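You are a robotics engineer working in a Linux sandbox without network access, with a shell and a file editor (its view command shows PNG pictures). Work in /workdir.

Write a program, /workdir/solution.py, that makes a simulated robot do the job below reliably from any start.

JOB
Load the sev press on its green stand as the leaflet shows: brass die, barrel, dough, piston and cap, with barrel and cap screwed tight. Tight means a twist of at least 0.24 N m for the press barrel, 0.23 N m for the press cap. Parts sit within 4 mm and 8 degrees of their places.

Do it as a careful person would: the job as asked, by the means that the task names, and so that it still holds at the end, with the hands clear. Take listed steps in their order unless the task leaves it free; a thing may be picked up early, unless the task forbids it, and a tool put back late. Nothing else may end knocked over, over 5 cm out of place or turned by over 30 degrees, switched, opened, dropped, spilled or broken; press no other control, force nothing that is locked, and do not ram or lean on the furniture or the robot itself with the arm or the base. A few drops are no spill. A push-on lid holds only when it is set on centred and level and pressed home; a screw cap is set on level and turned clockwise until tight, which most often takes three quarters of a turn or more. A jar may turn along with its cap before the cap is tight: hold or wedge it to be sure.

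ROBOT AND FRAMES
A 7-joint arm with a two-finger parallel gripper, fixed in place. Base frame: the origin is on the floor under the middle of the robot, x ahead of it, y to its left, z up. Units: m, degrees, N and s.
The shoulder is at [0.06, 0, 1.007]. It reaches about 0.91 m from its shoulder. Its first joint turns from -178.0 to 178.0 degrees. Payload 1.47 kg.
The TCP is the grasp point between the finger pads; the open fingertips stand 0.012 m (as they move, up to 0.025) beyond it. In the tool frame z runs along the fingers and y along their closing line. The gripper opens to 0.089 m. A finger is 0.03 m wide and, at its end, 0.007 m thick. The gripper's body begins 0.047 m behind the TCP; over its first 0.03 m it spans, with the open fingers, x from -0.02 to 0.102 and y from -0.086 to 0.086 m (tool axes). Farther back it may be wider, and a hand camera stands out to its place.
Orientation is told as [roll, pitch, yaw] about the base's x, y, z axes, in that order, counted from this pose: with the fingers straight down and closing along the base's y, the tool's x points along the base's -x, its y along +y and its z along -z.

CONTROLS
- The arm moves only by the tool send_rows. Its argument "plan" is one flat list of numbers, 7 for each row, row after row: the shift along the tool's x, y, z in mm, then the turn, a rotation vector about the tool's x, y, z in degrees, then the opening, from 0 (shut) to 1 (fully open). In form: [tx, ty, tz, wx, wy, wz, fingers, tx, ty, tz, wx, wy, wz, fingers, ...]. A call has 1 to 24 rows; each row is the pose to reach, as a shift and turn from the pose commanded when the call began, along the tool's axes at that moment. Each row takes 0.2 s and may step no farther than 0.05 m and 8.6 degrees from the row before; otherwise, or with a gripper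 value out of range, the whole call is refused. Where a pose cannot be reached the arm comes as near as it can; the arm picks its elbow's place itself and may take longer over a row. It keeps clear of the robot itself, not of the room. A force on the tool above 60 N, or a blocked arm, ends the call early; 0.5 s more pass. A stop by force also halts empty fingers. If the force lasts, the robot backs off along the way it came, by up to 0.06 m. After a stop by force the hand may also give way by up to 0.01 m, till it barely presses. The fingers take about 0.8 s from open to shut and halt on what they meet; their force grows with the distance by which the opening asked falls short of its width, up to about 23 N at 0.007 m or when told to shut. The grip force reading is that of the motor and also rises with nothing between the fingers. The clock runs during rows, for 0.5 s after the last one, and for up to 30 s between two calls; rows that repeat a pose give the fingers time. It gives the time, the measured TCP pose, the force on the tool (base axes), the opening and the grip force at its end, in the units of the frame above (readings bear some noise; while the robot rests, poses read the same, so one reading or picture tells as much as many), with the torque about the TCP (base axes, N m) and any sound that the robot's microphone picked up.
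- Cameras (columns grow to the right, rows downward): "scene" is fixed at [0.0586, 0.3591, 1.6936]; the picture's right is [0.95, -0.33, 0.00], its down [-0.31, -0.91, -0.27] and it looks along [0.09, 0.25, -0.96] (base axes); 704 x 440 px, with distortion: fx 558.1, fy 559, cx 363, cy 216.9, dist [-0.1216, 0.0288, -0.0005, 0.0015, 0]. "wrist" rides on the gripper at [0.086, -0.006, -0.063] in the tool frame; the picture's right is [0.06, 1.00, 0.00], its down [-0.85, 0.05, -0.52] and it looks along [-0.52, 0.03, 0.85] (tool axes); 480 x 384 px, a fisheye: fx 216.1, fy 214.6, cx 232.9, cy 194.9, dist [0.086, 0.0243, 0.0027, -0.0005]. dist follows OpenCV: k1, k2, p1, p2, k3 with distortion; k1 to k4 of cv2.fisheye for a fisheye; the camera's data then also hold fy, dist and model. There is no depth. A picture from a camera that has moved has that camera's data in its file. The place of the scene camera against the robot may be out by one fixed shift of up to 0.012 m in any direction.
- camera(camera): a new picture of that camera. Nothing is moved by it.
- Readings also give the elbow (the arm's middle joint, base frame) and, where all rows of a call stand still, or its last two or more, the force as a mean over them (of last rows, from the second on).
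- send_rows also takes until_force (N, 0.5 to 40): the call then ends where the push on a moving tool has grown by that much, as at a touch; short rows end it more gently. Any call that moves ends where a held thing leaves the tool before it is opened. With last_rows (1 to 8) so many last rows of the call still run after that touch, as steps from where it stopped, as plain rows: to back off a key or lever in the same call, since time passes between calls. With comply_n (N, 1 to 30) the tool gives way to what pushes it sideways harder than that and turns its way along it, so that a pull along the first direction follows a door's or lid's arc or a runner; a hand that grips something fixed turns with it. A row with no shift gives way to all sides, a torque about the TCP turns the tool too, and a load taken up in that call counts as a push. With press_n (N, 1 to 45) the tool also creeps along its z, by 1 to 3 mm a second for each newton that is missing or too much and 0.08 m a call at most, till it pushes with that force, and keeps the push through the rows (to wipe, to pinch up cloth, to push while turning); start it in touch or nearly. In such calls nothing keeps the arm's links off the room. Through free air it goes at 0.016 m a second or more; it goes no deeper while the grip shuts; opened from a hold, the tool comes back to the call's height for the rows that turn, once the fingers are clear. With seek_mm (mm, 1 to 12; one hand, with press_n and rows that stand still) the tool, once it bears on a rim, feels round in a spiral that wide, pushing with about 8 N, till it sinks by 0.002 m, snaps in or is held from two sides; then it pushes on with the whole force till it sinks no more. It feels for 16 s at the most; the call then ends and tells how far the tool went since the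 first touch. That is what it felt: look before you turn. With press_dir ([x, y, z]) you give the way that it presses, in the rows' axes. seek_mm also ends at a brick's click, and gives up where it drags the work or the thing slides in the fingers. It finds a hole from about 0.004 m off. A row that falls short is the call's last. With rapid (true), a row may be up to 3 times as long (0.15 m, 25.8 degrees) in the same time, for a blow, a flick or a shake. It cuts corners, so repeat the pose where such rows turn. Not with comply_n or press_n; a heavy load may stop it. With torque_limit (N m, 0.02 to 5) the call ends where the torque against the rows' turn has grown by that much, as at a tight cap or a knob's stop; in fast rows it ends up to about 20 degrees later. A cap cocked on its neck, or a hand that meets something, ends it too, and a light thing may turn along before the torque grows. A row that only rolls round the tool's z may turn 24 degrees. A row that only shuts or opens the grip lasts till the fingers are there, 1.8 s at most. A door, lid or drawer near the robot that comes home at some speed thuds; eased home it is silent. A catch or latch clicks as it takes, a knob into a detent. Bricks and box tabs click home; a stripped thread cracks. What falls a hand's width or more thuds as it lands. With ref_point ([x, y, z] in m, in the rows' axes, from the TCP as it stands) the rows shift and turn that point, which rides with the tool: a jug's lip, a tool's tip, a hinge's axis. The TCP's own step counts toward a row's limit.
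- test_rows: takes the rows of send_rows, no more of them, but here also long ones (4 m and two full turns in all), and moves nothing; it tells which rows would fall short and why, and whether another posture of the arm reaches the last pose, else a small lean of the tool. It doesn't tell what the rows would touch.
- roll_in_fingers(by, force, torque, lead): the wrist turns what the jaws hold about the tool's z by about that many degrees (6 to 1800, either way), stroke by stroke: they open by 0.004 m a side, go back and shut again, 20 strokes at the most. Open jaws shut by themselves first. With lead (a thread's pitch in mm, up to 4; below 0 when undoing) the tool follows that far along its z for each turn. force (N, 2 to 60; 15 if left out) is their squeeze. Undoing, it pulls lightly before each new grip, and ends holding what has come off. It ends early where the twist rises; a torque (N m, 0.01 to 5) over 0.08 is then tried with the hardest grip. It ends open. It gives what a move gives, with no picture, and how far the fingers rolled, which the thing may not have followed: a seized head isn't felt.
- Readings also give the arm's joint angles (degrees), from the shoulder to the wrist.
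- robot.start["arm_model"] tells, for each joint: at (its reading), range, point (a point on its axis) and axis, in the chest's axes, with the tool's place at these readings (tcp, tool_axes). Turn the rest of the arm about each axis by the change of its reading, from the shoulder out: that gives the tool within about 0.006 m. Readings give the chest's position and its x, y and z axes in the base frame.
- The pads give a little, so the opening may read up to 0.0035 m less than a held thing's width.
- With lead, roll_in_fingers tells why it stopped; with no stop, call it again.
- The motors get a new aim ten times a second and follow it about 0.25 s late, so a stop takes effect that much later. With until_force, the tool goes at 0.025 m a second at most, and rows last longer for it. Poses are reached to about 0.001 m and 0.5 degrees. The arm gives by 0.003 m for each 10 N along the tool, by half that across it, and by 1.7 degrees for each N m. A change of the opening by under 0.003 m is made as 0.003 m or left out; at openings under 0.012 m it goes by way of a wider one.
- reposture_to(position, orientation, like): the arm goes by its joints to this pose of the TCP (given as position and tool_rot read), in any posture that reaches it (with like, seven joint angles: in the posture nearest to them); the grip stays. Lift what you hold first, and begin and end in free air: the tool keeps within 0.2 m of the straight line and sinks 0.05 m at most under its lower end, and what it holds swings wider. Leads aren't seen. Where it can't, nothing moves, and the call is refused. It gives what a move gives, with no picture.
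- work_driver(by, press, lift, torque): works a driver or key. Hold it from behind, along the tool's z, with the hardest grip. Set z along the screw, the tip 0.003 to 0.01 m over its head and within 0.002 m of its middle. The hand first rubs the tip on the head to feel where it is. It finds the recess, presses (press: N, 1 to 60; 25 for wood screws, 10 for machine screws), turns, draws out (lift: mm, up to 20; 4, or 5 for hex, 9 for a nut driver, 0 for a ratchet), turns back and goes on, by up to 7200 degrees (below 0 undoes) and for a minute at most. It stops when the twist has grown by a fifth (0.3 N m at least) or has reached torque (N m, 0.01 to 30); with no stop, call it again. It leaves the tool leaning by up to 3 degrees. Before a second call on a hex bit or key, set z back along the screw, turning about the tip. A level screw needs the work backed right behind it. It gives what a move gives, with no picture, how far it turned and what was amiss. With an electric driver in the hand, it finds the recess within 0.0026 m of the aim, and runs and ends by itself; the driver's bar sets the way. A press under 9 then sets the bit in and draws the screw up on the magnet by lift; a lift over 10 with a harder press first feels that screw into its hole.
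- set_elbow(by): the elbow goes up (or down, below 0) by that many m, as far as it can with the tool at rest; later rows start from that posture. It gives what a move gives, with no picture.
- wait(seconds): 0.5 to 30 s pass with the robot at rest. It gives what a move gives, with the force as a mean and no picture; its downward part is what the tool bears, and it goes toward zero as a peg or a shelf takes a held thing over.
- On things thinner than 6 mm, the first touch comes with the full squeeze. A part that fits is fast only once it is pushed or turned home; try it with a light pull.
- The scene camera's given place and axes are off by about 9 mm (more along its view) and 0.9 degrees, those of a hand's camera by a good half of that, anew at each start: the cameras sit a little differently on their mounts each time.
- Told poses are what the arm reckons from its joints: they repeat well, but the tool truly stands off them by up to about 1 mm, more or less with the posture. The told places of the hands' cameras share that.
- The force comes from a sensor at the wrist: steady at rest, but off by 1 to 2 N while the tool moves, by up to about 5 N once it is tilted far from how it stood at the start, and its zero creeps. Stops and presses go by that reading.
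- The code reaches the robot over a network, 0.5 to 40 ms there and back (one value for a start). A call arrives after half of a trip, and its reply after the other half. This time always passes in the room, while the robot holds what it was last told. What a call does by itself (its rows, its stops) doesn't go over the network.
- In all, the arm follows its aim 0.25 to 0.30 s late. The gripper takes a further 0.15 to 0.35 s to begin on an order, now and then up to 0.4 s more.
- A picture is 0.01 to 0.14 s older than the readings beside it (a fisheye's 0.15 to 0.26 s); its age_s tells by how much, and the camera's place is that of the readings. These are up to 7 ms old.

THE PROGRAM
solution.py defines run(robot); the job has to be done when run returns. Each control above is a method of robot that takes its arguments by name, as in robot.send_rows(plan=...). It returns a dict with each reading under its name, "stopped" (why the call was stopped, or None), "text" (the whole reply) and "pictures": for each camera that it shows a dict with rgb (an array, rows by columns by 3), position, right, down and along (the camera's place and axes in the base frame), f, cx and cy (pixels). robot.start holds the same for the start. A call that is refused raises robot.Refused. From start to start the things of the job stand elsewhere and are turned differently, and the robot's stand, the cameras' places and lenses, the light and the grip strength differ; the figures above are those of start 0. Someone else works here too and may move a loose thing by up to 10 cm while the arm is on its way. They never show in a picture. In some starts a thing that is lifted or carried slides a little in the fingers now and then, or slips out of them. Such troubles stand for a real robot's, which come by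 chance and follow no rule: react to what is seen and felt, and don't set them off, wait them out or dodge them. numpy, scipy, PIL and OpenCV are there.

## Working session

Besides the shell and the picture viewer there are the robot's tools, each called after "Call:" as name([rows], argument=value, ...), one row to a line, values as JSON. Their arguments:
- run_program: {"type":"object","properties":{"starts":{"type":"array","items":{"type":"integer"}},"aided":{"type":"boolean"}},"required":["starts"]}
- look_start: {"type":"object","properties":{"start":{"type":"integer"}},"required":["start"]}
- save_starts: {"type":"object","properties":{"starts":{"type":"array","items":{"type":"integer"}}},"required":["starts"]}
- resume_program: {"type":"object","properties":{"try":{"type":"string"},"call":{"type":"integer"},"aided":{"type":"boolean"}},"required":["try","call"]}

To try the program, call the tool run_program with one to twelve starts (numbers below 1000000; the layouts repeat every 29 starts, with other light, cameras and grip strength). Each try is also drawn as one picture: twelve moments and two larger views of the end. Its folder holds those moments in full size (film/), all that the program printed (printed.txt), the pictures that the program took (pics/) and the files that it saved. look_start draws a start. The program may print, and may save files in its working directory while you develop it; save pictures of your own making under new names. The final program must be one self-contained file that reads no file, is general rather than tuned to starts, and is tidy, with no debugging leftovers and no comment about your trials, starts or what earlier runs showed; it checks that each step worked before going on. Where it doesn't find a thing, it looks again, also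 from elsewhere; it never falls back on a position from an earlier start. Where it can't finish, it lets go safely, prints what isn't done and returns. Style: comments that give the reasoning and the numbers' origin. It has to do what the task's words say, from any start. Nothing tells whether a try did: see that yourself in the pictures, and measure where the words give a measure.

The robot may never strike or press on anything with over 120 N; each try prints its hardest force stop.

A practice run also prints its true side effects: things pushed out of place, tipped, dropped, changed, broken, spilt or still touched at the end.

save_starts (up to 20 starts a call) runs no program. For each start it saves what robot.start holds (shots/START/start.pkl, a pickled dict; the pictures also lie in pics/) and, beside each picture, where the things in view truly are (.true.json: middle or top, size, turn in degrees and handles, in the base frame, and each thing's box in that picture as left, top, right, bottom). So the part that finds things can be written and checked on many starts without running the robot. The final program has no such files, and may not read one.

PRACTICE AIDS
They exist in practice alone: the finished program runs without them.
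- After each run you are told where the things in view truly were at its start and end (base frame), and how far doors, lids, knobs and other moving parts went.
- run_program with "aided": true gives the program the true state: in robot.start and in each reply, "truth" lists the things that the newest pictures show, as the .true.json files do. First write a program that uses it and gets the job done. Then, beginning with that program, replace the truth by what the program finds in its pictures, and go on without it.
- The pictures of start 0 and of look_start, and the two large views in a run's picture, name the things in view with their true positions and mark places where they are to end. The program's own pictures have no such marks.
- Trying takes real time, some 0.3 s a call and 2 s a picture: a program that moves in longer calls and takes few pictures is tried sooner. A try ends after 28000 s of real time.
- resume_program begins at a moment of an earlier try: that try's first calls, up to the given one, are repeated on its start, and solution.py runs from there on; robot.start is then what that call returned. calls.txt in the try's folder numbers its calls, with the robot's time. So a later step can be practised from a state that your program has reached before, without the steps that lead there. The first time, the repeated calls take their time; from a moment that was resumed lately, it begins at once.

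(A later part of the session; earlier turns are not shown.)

```bash
cd /workdir && cat src/80_job.py
```

```text
# ---------------------------------------------------------------- the job

ORDER = ("die", "barrel", "dough", "piston", "cap")
SCREWED = ("barrel", "cap")

# Heights over the table in the drawing's mm: the mouth that a part has to enter, where its
# foot comes to rest, and for the screwed parts where it is once tight. Their threads catch
# up to 8 mm higher, so they take up to two and a half turns.
BARREL_TOP = 173.5
MOUTH = {"die": RING_TOP, "barrel": RING_TOP, "dough": BARREL_TOP, "piston": BARREL_TOP, "cap": BARREL_TOP}
SEAT = {"die": 69.5, "barrel": 81.5, "dough": 73.5, "piston": 140, "cap": 169.5}
HOME = {"barrel": 73.7, "cap": 162.5}
PITCH = 0.003
HOVER = 0.025  # a part is looked at this far above the mouth before it is lowered
TIGHT = 0.4    # N m: the 0.24 asked for, with a wide margin for the sensor's error


class Job:
    """Finds the press and loads it, part by part."""

    def __init__(self, robot):
        self.arm, self.room = Arm(robot), Room()
        self.pilot = Pilot(self.arm, self.room)
        self.stand = None
        self.todo = list(ORDER)
        self.taken = []  # the part in hand as it lay each time before it was lifted
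        self.watch = None

    def drawn_height(self, p):
        """A point's height over the table in the drawing's mm."""
        return 1000 * (p[2] - self.room.table) / self.stand.scale

    def on_axis(self, kind, height):
        """A part standing upright on the press's axis, its foot at a height of the drawing."""
        return Part(kind, self.stand.point(height), np.eye(3), self.stand.scale)

    # ---- looking

    def find_stand(self):
        """Spot the stand with the scene camera, then make sure of it with the hand's."""
        arm = self.arm
        arm.grip(OPEN)
        for out in (None, 90, -20):
            if out is not None:  # the arm may be hiding it
                self.pilot.look_from(SHOULDER + 0.35 * heading(out) + 0.1 * UP, attitude(out))
            scene = View(arm.robot.camera(camera="scene")["pictures"]["scene"])
            grid, score = stand_likeness(scene, SHOULDER, 0.8, 0.004)
            if any(self.measure_stand(grid[cell]) for cell in peaks(score, 25, 0.005, 3)):
                return
        raise Setback("the stand was not found")

    def measure_stand(self, guess):
        """Measure the stand and what lies round it; tells whether it is near the guess at all."""
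        pilot, room = self.pilot, self.room
        over = pilot.overview(guess)
        grids, scores = zip(*(stand_likeness(view, guess, 0.3, 0.004) for view in over))
        agreed = np.median([ndimage.maximum_filter(score, 3) for score in scores], 0)
        if agreed.max() < 0.03:
            return False
        rough = Part("stand", grids[0].reshape(-1, 3)[agreed.argmax()], np.eye(3), 1)
        room.press, room.leaflet = [rough], find_leaflet(over[1:4], rough)
        around = [pilot.look_from(rough.point(160), attitude(bearing(rough.p) + side))
                  for side in (140, 50, -50, -140)]
        self.stand, mount = calibrate(around + over[1:4], rough.p)
        if support(self.stand, around) < 0.55:
            return False
        room.table, room.press = self.stand.p[2], [self.stand]
        room.leaflet = find_leaflet(over[1:4], self.stand)
        # Pictures from above cannot tell a high stand from a low camera; a touch can.
        felt = self.probe(RING_TOP + 5, RING_TOP - 7, 31)
        rise = 0 * UP if felt is None else self.stand.point(felt) - self.stand.point(RING_TOP)
        mount[:3] += around[0].axes @ rise
        self.stand, self.arm.mount = self.stand.moved(rise), mount
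        for view in over + around:
            view.remount(mount)
        room.table, room.press = self.stand.p[2], [self.stand]
        self.take_stock(over + around, self.stand.p)
        return True

    def take_stock(self, views, centre):
        """Note the parts still to be loaded, the steel die (to keep clear of) and free spots."""
        self.room.loose.update(find_parts(self.todo + ["steel die"], views, centre, self.room))
        self.room.spots = find_free_spots(views, self.room) or self.room.spots

    def examine(self, kind):
        """Measure a loose part from close by; gives the pictures, or None if it is not there."""
        room = self.room
        if kind not in room.loose:
            return None
        views, others = self.pilot.close_views(room.loose[kind]), room.others(kind)
        part, share = best_fit(tipped(room.loose[kind]), views, others)
        if share < 0.5:
            return None
        room.loose[kind] = square_up(part, views, others)
        return views

    def locate(self, kind):
        """Examine a loose part; if it is gone, search the table anew, in ever wider sweeps."""
        room, out = self.room, rot(UP, bearing(self.stand.p))
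        before = room.loose.get(kind)
        sweeps = [(0, 0), (0, 0.25), (0, -0.2), (-0.15, 0), (0.1, 0)]
        while not (views := self.examine(kind)):
            room.loose.pop(kind, None)
            if not sweeps:
                raise Setback("it was not found")
            centre = self.stand.p + out @ [*sweeps.pop(0), 0]
            self.take_stock(self.pilot.overview(centre), centre)
        if kind == "barrel" and before and room.loose[kind].axis @ before.axis < 0:
            room.loose[kind] = room.loose[kind].upturned()  # keep what is known of its ends
        return views

    # ---- taking and putting

    def settings(self, held):
        """Tool poses that have a held part upright just over its mouth, their costs and exits."""
        level = turned(swing(self.arm.R @ held.axis, UP)) @ self.arm.R
        R = turned(np.radians(np.arange(0, 360, 10))[:, None] * UP) @ level
        P = self.stand.point(MOUTH[held.kind]) + HOVER * UP - R @ held.p
        # A barrel may sink to the die. The other parts end with the fingertips on the mouth.
        lowest = P - (HOVER + (0.008 if held.kind in SCREWED else -0.01)) * UP
        cost = self.pilot.cost(lowest, R, P - lowest, girth(held), held.kind)
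        exits = np.zeros_like(P)
        if held.kind in SCREWED:
            exits = -0.06 * (R[:, :, 2] if held.kind == "barrel" else unit(R[:, :, 2] * [1, 1, 0]))
            cost = np.maximum(cost, self.pilot.cost(lowest + exits, R, 0, girth(held) + 0.02, held.kind))
        return P, R, cost, exits

    def choose_grip(self, part, most_lean):
        """Grips on a part, costed for taking it and for setting it in, and the opening to use."""
        pilot, room = self.pilot, self.room
        P, R, cost, holds = grips(part, most_lean)
        if part.kind == "die" and "steel die" in room.loose:  # close across the rest, not along it
            cost += np.abs(R[:, :, 1] @ unit(room.loose["steel die"].p - part.p))
        shut = P[:, None] + pilot.hand(girth(part) + 0.004) @ R.transpose(0, 2, 1)
        fits = part.distance(shut).min(1) > 0.001
        P, R, cost, holds = P[fits], R[fits], cost[fits], np.array(holds)[fits]
        openings = girth(part) + np.array([0.013, 0.007])
        costs = [pilot.cost(P, R, -0.075 * R[:, :, 2], opening, part.kind) for opening in openings]
        narrow = int((cost + costs[1]).min() + 0.5 < (cost + costs[0]).min())
        cost += costs[narrow]
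        # A hold from which the part cannot be set in is still good for laying it down afresh.
        then, best = np.full(len(P), np.nan), np.inf
        for index in np.argsort(cost):
            if cost[index] >= best:
                break
            if np.isnan(then[index]):
                setting = self.settings(part.in_tool(P[index], R[index]))[2].min()
                then[(holds == holds[index]).all(1)] = min(setting, 4)
            best = min(best, cost[index] + then[index])
        return P, R, cost + np.nan_to_num(then, nan=4), openings[narrow]

    def pick(self, kind):
        """Find a part, make sure that it is still there, grip it and lift it."""
        arm, pilot, room = self.arm, self.pilot, self.room
        views = self.locate(kind)
        planned, others = room.loose[kind], room.others(kind)
        # The hand only comes in flat for a part that stands on the press or lies far out.
        for most_lean in (92,) if planned.middle[2] > room.table + 0.1 else (52, 92):
            P, R, cost, opening = self.choose_grip(planned, most_lean)
            if np.isfinite(cost.min()):
                break
        index = pilot.travel(P, R, cost, -0.075 * R[:, :, 2])
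        last = [arm.look()]
        part = square_up(refine(planned, views + last, others), views + last, others)
        if support(refine(part, last, others, (3, 2, 1.5)), last, others) < 0.35:
            raise Setback("it has been moved")
        p, R = P[index] + part.middle - planned.middle, R[index]
        arm.grip(opening)
        short = arm.feel(p, 5, 0.004, R)
        if short > 0.006:
            arm.ease(p - 0.075 * R[:, 2], R)
            del room.loose[kind]
            raise Setback("something is in the fingers' way")
        if not arm.stopped:
            arm.slide(p, R)
        if kind == "dough":
            self.squeeze_gently(girth(part))
        else:
            arm.grip(0)
        if arm.squeeze < 1.5 or not -0.01 < arm.width - girth(part) < 0.005 or arm.width < 0.004:
            arm.grip(opening + 0.01)
            arm.ease(p - 0.075 * R[:, 2], R)
            raise Setback("the fingers missed it")
        # Closing has centred the part and squared it with the pads.
        held = part.in_tool(arm.p, arm.R)
        held = held.moved(-held.middle[1] * Y, turned(swing(held.axis, unit(held.axis * [1, 0, 1]))))
        pilot.held = held
        self.taken.append(part)
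        del room.loose[kind]
        self.watch = Watch(arm, held, room.press)
        arm.ease(arm.p + 0.035 * UP, step=0.005)
        under = 0.06 - flat(part.skin() - self.stand.p).min()
        if under > 0 and part.middle[2] < room.table + 0.06:  # draw it out from among the stand's legs
            arm.ease(arm.p + under * heading(azimuth(part.middle - self.stand.p)), step=0.005)
        pilot.check_hold()

    def squeeze_gently(self, width):
        """Hold the dough with 2 to 5 N: it weighs 1.4 N and keeps a dent from 7 N on.

        It gives by 1 mm for each 0.5 to 0.8 N. The fingers overshoot on small steps, so
        each squeeze starts from well open.
        """
        self.arm.grip(0.87 * width)
        if self.arm.squeeze < 1.8:
            self.arm.grip(width + 0.008)
            self.arm.grip(0.85 * width)

    def hover(self):
        """Bring the held part upright over its mouth; gives that pose and the way out later."""
        for _ in range(3):
            P, R, cost, exits = self.settings(self.pilot.held)
            if np.isinf(cost.min()):
                raise Setback("it needs another hold to go in")
            turn = np.linalg.norm(rotvec(R @ self.arm.R.T), axis=1)
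            index = self.pilot.travel(P, R, cost + 0.05 * turn)
            slid = self.watch.slide()
            if slid is None:
                break
            self.pilot.held = slid
            if np.linalg.norm(slid.p - self.watch.gripped.p) > 0.01:  # then its tilt is unsure
                raise Setback("it has slid far in the fingers")
        return P[index], R[index], exits[index]

    def lower(self, p, R):
        """Lower the held part toward a pose until it touches; returns the way that is left."""
        if self.pilot.held.kind == "dough":
            return self.arm.creep(p, R)
        return self.arm.feel(p, 3, 0.001, R)

    def set_in(self, kind):
        """Lower the held part into or onto the press and let go of it."""
        arm, pilot = self.arm, self.pilot
        # The pads fix where a part is across them, so the search reaches farther along them.
        # Its steps of 1.5 mm are about the play that the parts have in the press.
        offsets = sorted(itertools.product(range(-4, 5), (0, 1, -1)),
                         key=lambda steps: np.hypot(steps[0], 1.9 * steps[1]))
        for along, across in [(0, 0)] + offsets[:7 if kind in SCREWED else 21]:
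            above, R, way_out = self.hover()
            above = above + 0.0015 * (along * np.cross(R[:, 1], UP) + across * R[:, 1])
            arm.slide(above - (HOVER - 0.008) * UP, R)
            if self.catch_thread(above, R) if kind in SCREWED else self.enter(above, R):
                break
            arm.slide(above, R, step=0.005)
        else:
            raise Setback("it would not go in")
        arm.grip(girth(pilot.held) + (0.02 if kind in SCREWED else 0.012))
        pilot.held = None
        arm.ease(arm.p + way_out if kind in SCREWED else at_height(arm.p, above[2]), R, step=0.008)

    def held_foot(self):
        """The height of the held part's foot in the drawing's mm."""
        self.pilot.check_hold()
        return self.drawn_height(self.pilot.held.carried(self.arm.p, self.arm.R).p)

    def enter(self, above, R):
        """Lower the die, dough or piston; whether it got far enough to drop home from there."""
        kind = self.pilot.held.kind
        # Open fingers would wedge in the mouth, so their lowest corner stops over it.
        corner = above[2] + tip_reach(self.arm.width) * R[2, 2] - 0.0155 * abs(R[2, 0])
        stop = self.stand.point(MOUTH[kind] + (3 if kind == "dough" else 1))[2]
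        self.lower(above - (corner - stop) * UP, R)
        return self.held_foot() < MOUTH[kind] + (9 if kind == "die" else -5)

    def catch_thread(self, above, R):
        """Set the barrel or cap on and shift it to and fro; whether its thread then holds it."""
        kind = self.pilot.held.kind
        self.lower(above - (HOVER + 0.011) * UP, R)
        foot = self.held_foot()
        # The barrel's ends look alike, but only one takes the stand's thread; the other sinks in.
        if kind == "barrel" and foot < HOME[kind] + 4:
            self.pilot.held = self.pilot.held.upturned()
            self.watch.upturn()
            return False
        # Merely standing on the rim, it would follow the hand over 8 mm or more.
        return HOME[kind] + 1.5 < foot < MOUTH[kind] + 6 and self.arm.play(np.cross(R[:, 1], UP)) < 0.006

    def put_down(self):
        """Lay the held part on a free spot, from where it can be taken in a better way."""
        arm, pilot, room = self.arm, self.pilot, self.room
        held = pilot.held
        places = []
        for spot, turn in itertools.product(room.spots[:25], range(0, 360, 20)):
            part = resting(held.kind, RESTS[held.kind][0][0], turn, spot, room.table, held.scale)
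            if room.gap(part.skin()).min() > 0.015:
                # Mid-reach and crosswise, the hand can later lean toward either end.
                cost = 5 * abs(flat(spot - SHOULDER) - 0.55) + 0.5 * abs(part.axis @ heading(bearing(spot)))
                places.append((part, cost))
        for part in self.taken:  # failing those, it goes back to where it has been
            cost = 5 + 30 * (part.middle[2] - room.table)
            places += [(part, cost), (part.upturned(), cost)] if held.kind == "barrel" else [(part, cost)]
        poses = []
        for part, cost in places:
            spins = np.radians([0, 180] if held.kind == "cap" else np.arange(0, 360, 10))
            R = turned(spins[:, None] * part.axis) @ part.R @ held.R.T
            R = R[np.argmin(R[:, 2, 2].round(2))]  # the fingers point down as steeply as can be
            poses.append((part.p - R @ held.p, R, cost + 8 * (R[2, 2] > -0.55), part))
        P, R, cost, parts = (np.array(column) for column in zip(*poses))
        index = pilot.travel(P, R, cost + pilot.cost(P, R, 0.06 * UP), 0.06 * UP)
        arm.slide(P[index] + 0.015 * UP, R[index])
        if self.lower(P[index] - 0.01 * UP, R[index]) < 0.002:
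            raise Setback("the table was not felt")
        arm.grip(girth(held) + 0.013)
        pilot.held, room.loose[held.kind] = None, parts[index]
        arm.ease(arm.p + 0.06 * UP)

    # ---- checking and screwing

    def probe(self, highest, lowest, radius=0):
        """Feel down with shut fingers, on the press's axis or that far toward the robot.

        Gives the height of what they meet, or None; all sizes are in the drawing's mm.
        """
        arm, out = self.arm, bearing(self.stand.p)
        leans, sides = np.array(list(itertools.product((0, 5, 10), range(-120, 121, 30)))).T
        R = np.array([attitude(out + side, lean, out) for lean, side in zip(leans, sides)])
        over = self.stand.point(highest) + 0.03 * UP - heading(out) * radius * self.stand.scale / 1000
        P = over - 0.008 * R[:, :, 2]  # leaning fingers fit the barrel best by their middle
        turn = np.linalg.norm(rotvec(R @ arm.R.T), axis=1)
        index = self.pilot.travel(P, R, self.pilot.cost(P, R) + leans / 4 + 0.1 * turn)
        arm.grip(0)
        arm.slide(P[index], R[index])
        below = (self.pilot.hand(0) @ R[index].T)[:, 2].min() * UP
        end = at_height(P[index], self.stand.point(lowest)[2]) - below
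        if arm.feel(end + 0.012 * UP, 2, 0.003) < 0.002:
            arm.feel(end, 1.5, 0.0006)
        height = self.drawn_height(arm.p + below) if arm.stopped else None
        arm.slide(P[index], R[index])
        arm.grip(OPEN)
        return height

    def centre_die(self):
        """Nudge a die that hangs on the ring's edge inward, from three pairs of sides."""
        arm, out = self.arm, bearing(self.stand.p)
        width = girth(self.on_axis("die", 0)) + 0.002
        p = self.stand.point(RING_TOP) + (tip_reach(width) + 0.0012) * UP
        for side in (60, 0, -60):
            self.pilot.swivel(p + 0.02 * UP, attitude(out + side))
            arm.feel(p, 3, 0.003)
            arm.grip(width)
            arm.grip(OPEN)
        arm.ease(p + 0.02 * UP)

    def lies_inside(self, kind):
        """Whether the die, the dough or the piston is felt at its height in the press."""
        top = SEAT[kind] + LENGTH[kind]
        for _ in range(3):
            height = self.probe(MOUTH[kind], top - 6)
            if height is None or height < top + 3.5:
                return height is not None
            if kind == "die":
                self.centre_die()
        raise Stuck("it sits too high in the press")

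    def sight_on_press(self, kind):
        """The barrel or cap as it is seen standing on the press, or None."""
        room = self.room
        room.loose[kind] = self.on_axis(kind, SEAT[kind])
        views = self.pilot.close_views(room.loose[kind])
        spins = range(0, 180 if kind == "cap" else 1, 15)
        upright = [self.on_axis(kind, height).moved(0, rot(UP, spin))
                   for height in (SEAT[kind], HOME[kind]) for spin in spins]
        part, share = best_fit(upright, views, room.press, (6, 4, 3, 2, 1.5))
        if share < 0.55:  # it may lean; among so many guesses some fit fairly well by chance
            leaning = [guess.moved(0, rot(heading(side), lean)) for guess in upright[:len(spins)]
                       for lean in (8, 16, 24) for side in range(0, 360, 45)]
            other = best_fit(tipped(best_fit(leaning, views, room.press)[0]), views, room.press)
            if other[1] > 0.55:
                part, share = other
        if share < 0.45:
            del room.loose[kind]
            return None
        room.loose[kind] = part
        return part

    def strokes(self, part, back):
        """Clockwise strokes round a part on the press: their poses, lengths and costs."""
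        out, cap = bearing(self.stand.p), part.kind == "cap"
        hub = at_height(self.stand.p, part.point(HANDLE_HEIGHT if cap else 86)[2])
        turns = turned(-np.radians(TURN_STEP) * np.arange(28)[:, None] * UP)
        # At full stretch the hand only gets there leaning, and then sweeps part of a cone.
        choices = list(itertools.product((0, 12, 22, 32), (130, 90, 60, 40), (1, -1)))
        R = []
        for lean, ahead, side in choices:
            fingers = attitude(0, lean, out + ahead)[:, 2]
            bar = part.R[:, 0] * [1, 1, 0] if cap else heading(out + ahead)
            R.append(turns @ tool_axes(fingers, side * unit(np.cross(fingers, bar))))
        R = np.array(R)
        P = hub + R[..., 2] * (0.008 - tip_reach(girth(part)))
        flat_P, flat_R = P.reshape(-1, 3), R.reshape(-1, 3, 3)
        good = self.pilot.cost(flat_P, flat_R, 0, OPEN, part.kind).reshape(P.shape[:2]) < 1.6
        lengths = good.cumprod(1).sum(1) - 4  # the last four steps are kept for tightening
        cost = self.pilot.cost(P[:, 0], R[:, 0], -back * R[:, 0, :, 2], OPEN, part.kind)
        cost += np.array(choices)[:, 0] / 2 - lengths
        return P, R, lengths, np.where(lengths > 2, cost, np.inf)

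    def twist(self):
        """The torque on the hand about the press's axis; a thread's resistance is above zero."""
        return self.arm.torque[2] + np.cross(self.arm.p - self.stand.p, self.arm.force)[2]

    def tighten(self, zero):
        """Turn on in small steps up to the full twist, let go, and give the twist reached."""
        arm, twists = self.arm, []
        for _ in range(19):
            twists.append(self.twist())
            if twists[-1] - zero > TIGHT or (len(twists) > 7 and max(twists) - zero < 0.1):
                break
            turn = rot(UP, -2)
            arm.follow(*arm.line(self.stand.p + turn @ (arm.p - self.stand.p), turn @ arm.R, 1, rests=1))
        arm.grip(OPEN)
        return max(twists) - self.twist()

    def screw(self, part):
        """Screw a part down stroke by stroke; tells whether it came tight."""
        arm, pilot = self.arm, self.pilot
        P, R, lengths, cost = self.strokes(part, 0.035)
        index = pilot.travel(P[:, 0], R[:, 0], cost, -0.035 * R[:, 0, :, 2])
        if arm.feel(P[index, 0], 4, 0.004, R[index, 0]) > 0.004:
            raise Setback("the fingers did not get round it")
        arm.slide(P[index, 0], R[index, 0])
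        total, stalls = 0, 0
        while total < 1300 and stalls < 4:  # a thread that has caught is home well before that
            zero = self.twist()
            arm.grip(0)
            if arm.width < 0.006:
                raise Setback("the fingers missed it")
            start, count = arm.R, lengths[index]
            lead = np.arange(count)[:, None] * UP * PITCH * TURN_STEP / 360
            arm.follow(arm.p + P[index, :count] - P[index, 0] - lead,
                       R[index, :count] @ R[index, 0].T @ start, torque_limit=0.15)
            done = (20 - azimuth(arm.R @ start[0])) % 360 - 20
            total += done
            if arm.stopped:
                # Smooth pads may keep slipping on the barrel short of the full twist. On the cap's
                # handle they cannot, and the twist given to the cap passes through the barrel.
                if self.tighten(zero) > (0.2 if part.kind == "barrel" and stalls > 1 else TIGHT - 0.05):
                    break
                stalls += 1
            arm.grip(OPEN)
            part = part.moved(-UP * PITCH * done / 360, rot(UP, azimuth(arm.R @ start[0])))
            self.room.loose[part.kind] = part
            P, R, lengths, cost = self.strokes(part, 0)
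            index = cost.argmin()
            pilot.swivel(P[index, 0], R[index, 0])
        arm.ease(arm.p - 0.035 * arm.R[:, 2])
        if stalls == 4:
            raise Stuck("it binds, but does not take the full twist")
        return total < 1300

    def barrel_foot(self):
        """The height of the barrel in the ring, by a touch on its rim."""
        top = self.probe(BARREL_TOP + 10, BARREL_TOP - 3, 24)
        if top is None:
            raise Setback("its rim was not felt")
        return top - BARREL_TOP + HOME["barrel"]

    def screwed_on(self, kind):
        """Screw on the barrel or cap if it stands on the press; whether it ended tight and home."""
        part = self.sight_on_press(kind)
        if part is None or angle(part.axis, UP) > 6:
            return False
        if kind == "barrel":
            foot = self.barrel_foot()
            part = self.on_axis(kind, foot)
            if foot < HOME[kind] + 2 or not self.screw(part):  # no thread holds it: wrong end down
                self.room.loose[kind] = part.upturned()
                return False
            part = self.on_axis(kind, self.barrel_foot())
        elif self.screw(part):
            part = self.sight_on_press(kind)
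        else:
            return False
        if part is None or self.drawn_height(part.p) > HOME[kind] + 3:
            raise Stuck("it went tight before it was home")
        del self.room.loose[kind]
        self.room.press.append(part)
        return True

    # ---- the sequence

    def free_hand(self):
        """Put down whatever is held and open the fingers."""
        if self.pilot.held:
            self.put_down()
        self.arm.grip(OPEN)

    def load(self, kind):
        """Get one part into its place, starting over after each setback."""
        finish = self.screwed_on if kind in SCREWED else self.lies_inside
        delivered = False  # whether it may be in the press; even one that slipped may be
        setbacks, self.taken = [], []
        for _ in range(16):
            try:
                self.free_hand()
                if delivered and finish(kind):
                    return
                delivered = False
                self.pick(kind)
                delivered = True
                self.set_in(kind)
            except Setback as why:
                print(f"{kind}: {why}")
                lost = bool(self.taken) and kind not in self.room.loose
                delivered = (delivered or lost) and self.pilot.held is None
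                setbacks.append(str(why))
                if setbacks.count(str(why)) == 5:
                    raise
        raise Stuck("it could not be put in")

    def withdraw(self):
        """Leave the hand above the leaflet's height, between the robot and the press."""
        out = bearing(self.arm.p)
        self.pilot.look_from(at_height(SHOULDER + 0.42 * heading(out), self.room.table + 0.36), attitude(out))


def run(robot):
    job = Job(robot)
    try:
        job.find_stand()
        while job.todo:
            job.load(job.todo[0])
            print(f"{job.todo.pop(0)}: done")
    except (Stuck, Setback) as why:
        print(f"Stopped at the {job.todo[0]}: {why}. Not done: {', '.join(job.todo)}.")
    for step in (job.free_hand, job.withdraw):
        with contextlib.suppress(Setback):
            step()
```

```bash
cd /workdir && cat src/00_head.py src/10_geometry.py src/15_hand.py src/20_view.py src/30_shape.py
```

```text
"""Load the sev press on its stand: brass die, barrel, dough, piston and cap, in that order.

Seeing. The scene camera only spots the green stand. Everything else is measured with the
hand's camera, by laying the outline of a simple model on the edges in pictures taken from
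several places. The stand is measured first: it gives the set's size, the table's height
and the camera's true mounting.

Moving. Each grip is chosen so that the arm can both take the part and set it in. Ways are
checked against models of the hand, the parts, the press and the leaflet.

Checking. A part is looked at again just before it is gripped and just before it is lowered.
A touch tells whether die, barrel, dough and piston are at their heights; barrel and cap are
turned until the wrist feels the twist. A part that slips or is moved is sought and taken anew.

Units are m, degrees and N in the base frame, unless "the drawing's mm" are named: those
are sizes of the models in TUBES, which are multiplied by the set's measured scale.
"""
import contextlib
import itertools

import cv2
import numpy as np
from scipy import ndimage
from scipy.optimize import least_squares
from scipy.spatial.transform import Rotation


# ---------------------------------------------------------------- geometry

X, Y, UP = np.eye(3)
SHOULDER = np.array([0.06, 0.0, 1.007])
FINGERS_DOWN = np.diag([-1.0, 1.0, -1.0])  # the tool's axes at roll = pitch = yaw = 0
OPEN = 0.0888                              # the opening as it reads when fully open


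def unit(v):
    return v / np.maximum(np.linalg.norm(v, axis=-1, keepdims=True), 1e-12)


def rot(axis, degrees):
    return Rotation.from_rotvec(unit(np.asarray(axis, float)) * np.radians(degrees)).as_matrix()


def swing(a, b):
    """Rotation vector of the shortest turn from direction a to direction b."""
    cross = np.cross(a, b)
    if np.linalg.norm(cross) < 1e-9 and a @ b < 0:
        return unit(np.cross(a, [0.6, 0.8, 0.1])) * np.pi
    return unit(cross) * np.arctan2(np.linalg.norm(cross), a @ b)


def turned(vector):
    return Rotation.from_rotvec(vector).as_matrix()


def rotvec(R):
    return Rotation.from_matrix(R).as_rotvec()


def angle(a, b):
    return np.degrees(np.arccos(np.clip((a * b).sum(-1), -1, 1)))


def wrap(degrees):
    return (degrees + 180) % 360 - 180


def heading(degrees):
    return np.array([np.cos(np.radians(degrees)), np.sin(np.radians(degrees)), 0.0])


def azimuth(v):
    return np.degrees(np.arctan2(v[..., 1], v[..., 0]))


def bearing(p):
    """Direction in which a point lies from the shoulder."""
    return azimuth(p - SHOULDER)


def flat(v):
    """Length of a vector as seen from above."""
    return np.linalg.norm(np.asarray(v)[..., :2], axis=-1)


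def at_height(p, z):
    return np.array([p[0], p[1], z])


def attitude(side, lean=0.0, toward=0.0):
    """Tool axes: camera on the given side, fingers swung by `lean` toward an azimuth."""
    return rot(heading(toward - 90), lean) @ rot(UP, side - 180) @ FINGERS_DOWN


def camera_side(R):
    """The side on which the camera is once the fingers are swung straight down."""
    x, z = R[..., 0], R[..., 2]
    return azimuth(x + z * x[..., 2:] / (1.001 - z[..., 2:]))


def level_grid(centre, half, step, z):
    g = np.arange(-half, half + step / 2, step)
    x, y = np.meshgrid(centre[0] + g, centre[1] + g, indexing="ij")
    return np.stack([x, y, np.full_like(x, z)], -1)


# ---------------------------------------------------------------- the hand's shape

def tip_reach(width):
    """How far the fingertips stand beyond the TCP.

    They ride on swinging links, so they follow an arc from 12 mm (open) to 25 mm (shut).
    """
    return 0.025 - 0.013 * (np.clip(width, 0, OPEN) / OPEN) ** 3


def prism(near, far, step):
    """Points (m) on the solid between two rectangles, each (z, x from, to, y from, to) in mm."""
    spans = near[2] - near[1], near[4] - near[3], near[0] - far[0]
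    ticks = [np.linspace(0, 1, int(np.ceil(span / step)) + 1) for span in spans]
    share = np.stack(np.meshgrid(*ticks), -1).reshape(-1, 3)
    u, v, w = share[((share == 0) | (share == 1)).any(1)].T
    z, x0, x1, y0, y1 = (np.outer(1 - w, near) + np.outer(w, far)).T
    return np.stack([x0 + u * (x1 - x0), y0 + v * (y1 - y0), z], 1) / 1000


def hand_pieces(width, grow=0):
    """The gripper's convex pieces in the tool frame, as measured in pictures of it."""
    y, tip = 500 * width, 1000 * tip_reach(width)
    sections = [((tip + grow, -15.5, 15.5, y, y + 7), (tip - 41, -15.5, 15.5, y, y + 7), 9),      # pad
                ((tip - 9, -9, 9, y + 7, y + 13), (tip - 41, -9, 9, y + 7, y + 13), 12),          # its rib
                ((tip - 41, -14, 14, y + 2, y + 16), (tip - 68, -14, 14, y - 8, y + 40), 15),     # links
                ((tip - 68, -9, 9, y + 10, y + 40), (tip - 90, -9, 9, y + 10, y + 42), 20)]
    wider = grow * np.array([0, -1, 1, -1, 1])
    finger = [prism(near + wider, far + wider, step) for near, far, step in sections]
    body = prism((-48, -25, 25, -51, 51) + wider, (-155, -38, 38, -51, 51) + wider, 22)
    return finger + [piece * [1, -1, 1] for piece in finger] + [body]


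def hand_points(width, eye):
    """Points all over gripper, camera and wrist; `eye` is the camera's place in the tool frame."""
    x, y, z = 1000 * eye
    camera = x - 16, x + 22, y - 16, y + 16
    return np.vstack(hand_pieces(width) + [
        prism((z + 3, *camera), (z - 34, *camera), 20),
        prism((z - 20, x - 20, x - 10, -6, 6), (-125, 35, 45, -6, 6), 20),       # its bracket
        prism((-82, -58, -32, -20, 20), (-120, -58, -32, -20, 20), 26),          # block on the back
        prism((-155, -35, 35, -35, 35), (-300, -38, 38, -38, 38), 36)])


# ---------------------------------------------------------------- pictures

def lookup(image, uv):
    """Bilinear samples of an image at pixel positions; zero outside it."""
    points = uv.reshape(-1, 2).astype(np.float32)
    count = len(points)
    padded = np.zeros((count // 1024 + 1, 1024, 2), np.float32)  # remap wants a modest 2-D map
    padded.reshape(-1, 2)[:count] = points
    out = cv2.remap(image, padded, None, cv2.INTER_LINEAR)
    return out.reshape((-1,) + image.shape[2:])[:count].reshape(uv.shape[:-1] + image.shape[2:])


class View:
    """One picture with its camera. `hand` is the tool's (position, axes, opening) in it."""

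    def __init__(self, picture, hand=None, mount=np.zeros(6)):
        self.lens = picture
        self.hand = hand
        self.told_p = np.array(picture["position"], float)
        self.told_axes = Rotation.from_matrix(
            np.array([picture["right"], picture["down"], picture["along"]], float)).as_matrix()
        self.rgb = np.asarray(picture["rgb"], np.float32)
        # In logarithms, exposure and colour cast are mere offsets. Hue counts for more than
        # brightness, because shadows and glints change mainly the latter.
        r, g, b = np.moveaxis(np.log(cv2.GaussianBlur(self.rgb, (0, 0), 0.7) + 15), -1, 0)
        self.colour = np.stack([0.25 * (r + g + b), (r + g) / 2 - b, 1.2 * (r - g)], -1)
        self.slope = [cv2.Sobel(self.colour, -1, *d, scale=0.125) for d in ((1, 0), (0, 1))]
        self.remount(mount)
        self.mask_hand()

    def remount(self, mount):
        """Correct the told camera pose by a shift and a rotation vector in camera axes."""
        self.p = self.told_p + mount[:3] @ self.told_axes
        self.axes = turned(mount[3:]) @ self.told_axes

    def flatten(self, share):
        """Have things appear pressed to a share of their width, as dough is by the fingers."""
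        p, R, _ = self.hand
        press = R @ np.diag([1, share, 1]) @ R.T
        self.p, self.axes = p + np.linalg.solve(press, self.p - p), self.axes @ press

    def project(self, points):
        x, y, z = np.moveaxis((points - self.p) @ self.axes.T, -1, 0)
        k = self.lens["dist"]
        if self.lens["model"] == "fisheye":
            r = np.hypot(x, y) + 1e-12
            t = np.arctan2(r, z)
            t2 = t * t
            gain = t * (1 + t2 * (k[0] + t2 * (k[1] + t2 * (k[2] + t2 * k[3]))))
            gain = np.where(t < 1.4, gain, 9.0) / r  # beyond the lens's field: off the picture
            u, v = x * gain, y * gain
        else:
            x, y = x / np.maximum(z, 1e-3), y / np.maximum(z, 1e-3)
            r2 = np.minimum(x * x + y * y, 1.5)
            gain = 1 + r2 * (k[0] + r2 * (k[1] + r2 * k[4]))
            u = x * gain + 2 * k[2] * x * y + k[3] * (r2 + 2 * x * x)
            v = y * gain + 2 * k[3] * x * y + k[2] * (r2 + 2 * y * y)
        return np.stack([self.lens["cx"] + self.lens["f"] * u,
                         self.lens["cy"] + self.lens["fy"] * v], -1)

    def mask_hand(self):
        """Note how far each pixel sees: not past the hand, nor in the fisheye's black corners."""
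        rows, columns = self.rgb.shape[:2]
        self.range = np.zeros((rows, columns), np.float32)
        self.range[2:-2, 2:-2] = 1
        if self.hand is not None:
            p, R, width = self.hand
            for piece in hand_pieces(width, grow=2):
                points = p + piece @ R.T
                uv = self.project(points)
                uv = uv[np.abs(uv - [columns / 2, rows / 2]).max(1) < columns]
                if len(uv) > 2:
                    hull = cv2.convexHull(uv.round().astype(np.int32))
                    nearest = np.linalg.norm(points - self.p, axis=1).min()
                    layer = cv2.fillConvexPoly(np.ones_like(self.range), hull, nearest)
                    self.range = np.minimum(self.range, layer)
            v, u = np.mgrid[:rows, :columns]
            self.range[np.hypot(u - self.lens["cx"], v - self.lens["cy"]) > 0.53 * columns] = 0
        self.clear = np.float32(self.range == 1)
        self.range = cv2.erode(self.range, None)

    def contrast(self, uv, normal):
        """Change of colour per pixel across an edge with the given normal."""
        return (lookup(self.slope[0], uv) * normal[..., :1]
                + lookup(self.slope[1], uv) * normal[..., 1:])

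    def trace(self, points, tangents):
        """Pixels and edge normals of outline points, and which of them are in plain sight."""
        uv = self.project(points)
        along = unit(self.project(points + 2e-4 * tangents) - uv)
        shown = lookup(self.range, uv) > np.linalg.norm(points - self.p, axis=-1)
        return uv, along[..., ::-1] * [1, -1], shown


# ---------------------------------------------------------------- shapes

# The drawing. Every part is a stack of tubes round its own z axis: (from z, to z, outer radius,
# bore radius) in mm, as measured in close pictures and scaled to a barrel 100 mm long. Sets
# differ by one factor, which is measured on the stand. The cap's last tube is its handle, along x.
RING_TOP, RING_BORE = 81.9, 28
TUBES = {
    "stand": [(0, 4.3, 61.3, 0), (66, 66.3, 34.4, 19.4), (66.3, RING_TOP, 34.4, RING_BORE)],
    "legs": [(0, 40, 50, 0), (40, 66, 43, 0)],  # only as an obstacle
    "die": [(0, 4, 25.6, 0)],
    "steel die": [(0, 4, 25.6, 0)],
    "barrel": [(0, 99.5, 25.3, 23.5)],
    "dough": [(2.5, 63, 21.2, 0)],  # without its rounded edges
    "piston": [(0.8, 9.3, 22.2, 0), (9.3, 30.8, 7.6, 0)],
    "cap": [(0, 12, 29.2, 26.5), (12, 14.3, 29.2, 0), (14.3, 27.7, 9.2, 0), (27.7, 84, 4.5, 0),
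            (-34.2, 34.2, 6.8, 0)],
}
HANDLE_HEIGHT = 89
LENGTH = {kind: tubes[-1][1] for kind, tubes in TUBES.items()} | {"dough": 66, "cap": 95.8}


class Part:
    """A shape at a place: p is the middle of its foot, R its axes."""

    def __init__(self, kind, p, R, scale):
        self.kind, self.p, self.R, self.scale = kind, np.array(p, float), R, scale
        self.axis = R[:, 2]
        self.middle = self.point(LENGTH[kind] / 2)

    def moved(self, shift, turn=np.eye(3), about=None):
        """This part turned about a point (its middle by default) and then shifted."""
        about = self.middle if about is None else about
        return Part(self.kind, about + turn @ (self.p - about) + shift, turn @ self.R, self.scale)

    def carried(self, p, R):
        """This part, given in the tool's frame, as it stands with the tool at a pose."""
        return Part(self.kind, p + R @ self.p, R @ self.R, self.scale)

    def in_tool(self, p, R):
        return self.carried(-p @ R, R.T)

    def upturned(self):
        return self.moved(0, rot(self.R[:, 0], 180))

    def skin(self):
        """Points spread over the part's outside."""
        a = np.radians(np.arange(0, 360, 30))
        return np.vstack([p + np.stack([radius * np.cos(a), radius * np.sin(a), 0 * a + z], 1) @ R.T
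                          for p, R, z0, z1, radius, _ in self.tubes()
                          for z in np.linspace(z0, z1, int((z1 - z0) / 0.025) + 2)])

    def point(self, height):
        """The point of the axis at a height given in the drawing's mm."""
        return self.p + self.axis * height * self.scale / 1000

    def tubes(self):
        """(origin, axes, from z, to z, radius, bore) of each tube, in the base frame."""
        for i, tube in enumerate(TUBES[self.kind]):
            sizes = np.array(tube) * self.scale / 1000
            if (self.kind, i) == ("cap", 4):
                yield (self.point(HANDLE_HEIGHT), self.R[:, [1, 2, 0]], *sizes)
            else:
                yield (self.p, self.R, *sizes)

    def outline(self, eye, spacing=3):
        """Points and tangents of all rims, and of the tubes' sides as seen from `eye`."""
        points, tangents = [], []
        for drawn, (p, R, z0, z1, radius, bore) in zip(TUBES[self.kind], self.tubes()):
            local, along = [], []
            for r, nominal in ((radius, drawn[2]), (bore, drawn[3])):
                if nominal == RING_BORE:  # chamfered, so it shows no sharp rim
                    continue
                a = np.linspace(0, 2 * np.pi, int(2 * np.pi * nominal / spacing), endpoint=False)
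                cos, sin = np.cos(a), np.sin(a)
                for z in (z0, z1):
                    local.append(np.stack([r * cos, r * sin, 0 * a + z], 1))
                    along.append(np.stack([-sin, cos, 0 * a], 1))
            e = (eye - p) @ R
            graze = np.arccos(min(1, radius / max(flat(e), 1e-9)))
            z = np.linspace(z0, z1, int((drawn[1] - drawn[0]) / spacing) + 2)[1:-1]
            for sign in (1, -1):
                a = np.arctan2(e[1], e[0]) + sign * graze
                local.append(np.stack([0 * z + radius * np.cos(a), 0 * z + radius * np.sin(a), z], 1))
                along.append(np.tile(sign * UP, (len(z), 1)))
            points.append(p + np.vstack(local) @ R.T)
            tangents.append(np.vstack(along) @ R.T)
        return np.vstack(points), np.vstack(tangents)

    def hides(self, points, eye, grow=-0.0002):
        """Whether the line from each point to the eye passes through this part."""
        hidden = np.zeros(points.shape[:-1], bool)
        for p, R, z0, z1, radius, bore in self.tubes():
            start = (points - p) @ R
            ray = (eye - p) @ R - start + 1e-12
            a = ray[..., 0] ** 2 + ray[..., 1] ** 2
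            mid = -(ray[..., 0] * start[..., 0] + ray[..., 1] * start[..., 1]) / a
            miss = start[..., 0] ** 2 + start[..., 1] ** 2 - a * mid ** 2
            outer = np.sqrt(np.maximum((radius + grow) ** 2 - miss, 0) / a)
            inner = np.sqrt(np.maximum((bore - grow) ** 2 - miss, 0) / a) if bore else 0
            t0 = (z0 - grow - start[..., 2]) / ray[..., 2]
            t1 = (z1 + grow - start[..., 2]) / ray[..., 2]
            enter = np.maximum(np.maximum(np.minimum(t0, t1), mid - outer), 0)
            leave = np.minimum(np.minimum(np.maximum(t0, t1), mid + outer), 1)
            hidden |= (enter < leave) & ((enter < mid - inner) | (leave > mid + inner))
        return hidden

    def distance(self, points):
        """Distance of points from the part, its bores taken as filled; below 0 inside."""
        nearest = np.full(points.shape[:-1], np.inf)
        for p, R, z0, z1, radius, _ in self.tubes():
            local = (points - p) @ R
            side = flat(local) - radius
            end = np.maximum(z0 - local[..., 2], local[..., 2] - z1)
            outside = np.hypot(np.maximum(side, 0), np.maximum(end, 0))
            nearest = np.minimum(nearest, outside + np.minimum(np.maximum(side, end), 0))
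        return nearest


def sighted(part, view, others, spacing=3):
    """Indices, pixels and normals of the outline points that a view can show."""
    points, tangents = part.outline(view.p, spacing)
    uv, normal, shown = view.trace(points, tangents)
    shown &= ~part.hides(points, view.p)
    for other in others:
        shown &= ~other.hides(points, view.p)
    return np.flatnonzero(shown), uv[shown], normal[shown]


def find_edges(view, uv, normal, reach):
    """Offset in pixels and strength of the best edge within `reach` along each normal."""
    offsets = np.arange(-reach - 0.5, reach + 0.75, 0.5)
    across = view.contrast(uv[:, None] + offsets[:, None] * normal[:, None], normal[:, None])
    strength = ndimage.gaussian_filter1d(np.linalg.norm(across, axis=-1), 0.8, axis=1, mode="nearest")
    left, mid, right = strength[:, :-2], strength[:, 1:-1], strength[:, 2:]
    merit = np.sqrt(mid) * (mid >= left) * (mid > right) * np.exp(-0.7 * (offsets[1:-1] / reach) ** 2)
    best = np.arange(len(uv)), merit.argmax(1)
    bend = np.minimum(left[best] - 2 * mid[best] + right[best], -1e-9)
    shift = np.clip(0.25 * (left[best] - right[best]) / bend, -0.25, 0.25)  # top of a parabola
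    return offsets[1:-1][best[1]] + shift, mid[best] * (merit[best] > 0)


def fit(build, spread, views, others=(), reaches=(6, 4, 3, 2, 1.5, 1.5)):
    """Move a model's outline onto the edges in several views at once.

    build(x) gives the part for the parameters x, which are expected within `spread` of
    zero. Each round pairs outline points with edges and takes robust Gauss-Newton steps.
    Returns the parameters.
    """
    spread = np.array(spread, float)
    x = np.zeros(len(spread))
    for reach in reaches:
        part = build(x * spread)
        seen = [sighted(part, view, others) for view in views]
        edges = [find_edges(v, uv, normal, reach) for v, (_, uv, normal) in zip(views, seen)]
        offset, strength = (np.concatenate(column) for column in zip(*edges))
        columns = []
        for nudge in 0.01 * np.eye(len(x)):
            part = build((x + nudge) * spread)
            columns.append(np.concatenate([
                ((v.project(part.outline(v.p)[0][index]) - uv) * normal).sum(1) / 0.01
                for v, (index, uv, normal) in zip(views, seen)]))
        J = np.array(columns).T
        step = np.zeros(len(x))
        for _ in range(6):
            weight = np.minimum(strength / 0.05, 1) / (1 + ((offset - J @ step) / (0.3 * reach)) ** 2)
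            step = np.linalg.solve(J.T * weight @ J + np.eye(len(x)), J.T * weight @ offset - x)
        x += step
    return x * spread


def support(part, views, others=()):
    """Share of the visible outline that lies on an edge, to within a pixel.

    Chance edges bear out up to 0.4 of an outline, the part itself 0.55 or more.
    """
    hits = []
    for view in views:
        _, uv, normal = sighted(part, view, others)
        offset, strength = find_edges(view, uv, normal, 2)
        hits.append((np.abs(offset) < 1) * np.clip(strength / 0.02 - 0.5, 0, 1))
    hits = np.concatenate(hits)
    return hits.sum() / (len(hits) + 5)


def agreement(part, shifts, view, others):
    """How well the picture's edges run along the outline, for each of many shifts of a part.

    Edges that cross it count against it, so clutter scores about 0 and a match about 0.6.
    """
    points, tangents = part.outline(view.p, 4)
    own = ~part.hides(points, view.p)
    points = points[own] + shifts[:, None]
    uv, normal, shown = view.trace(points, tangents[own])
    for other in others:
        shown &= ~other.hides(points, view.p)
    across, along = ((view.contrast(uv, n) ** 2).sum(-1) for n in (normal, normal[..., ::-1] * [1, -1]))
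    return (shown * (across - along) / (across + along + 0.02 ** 2)).sum(1) / (shown.sum(1) + 15)
```

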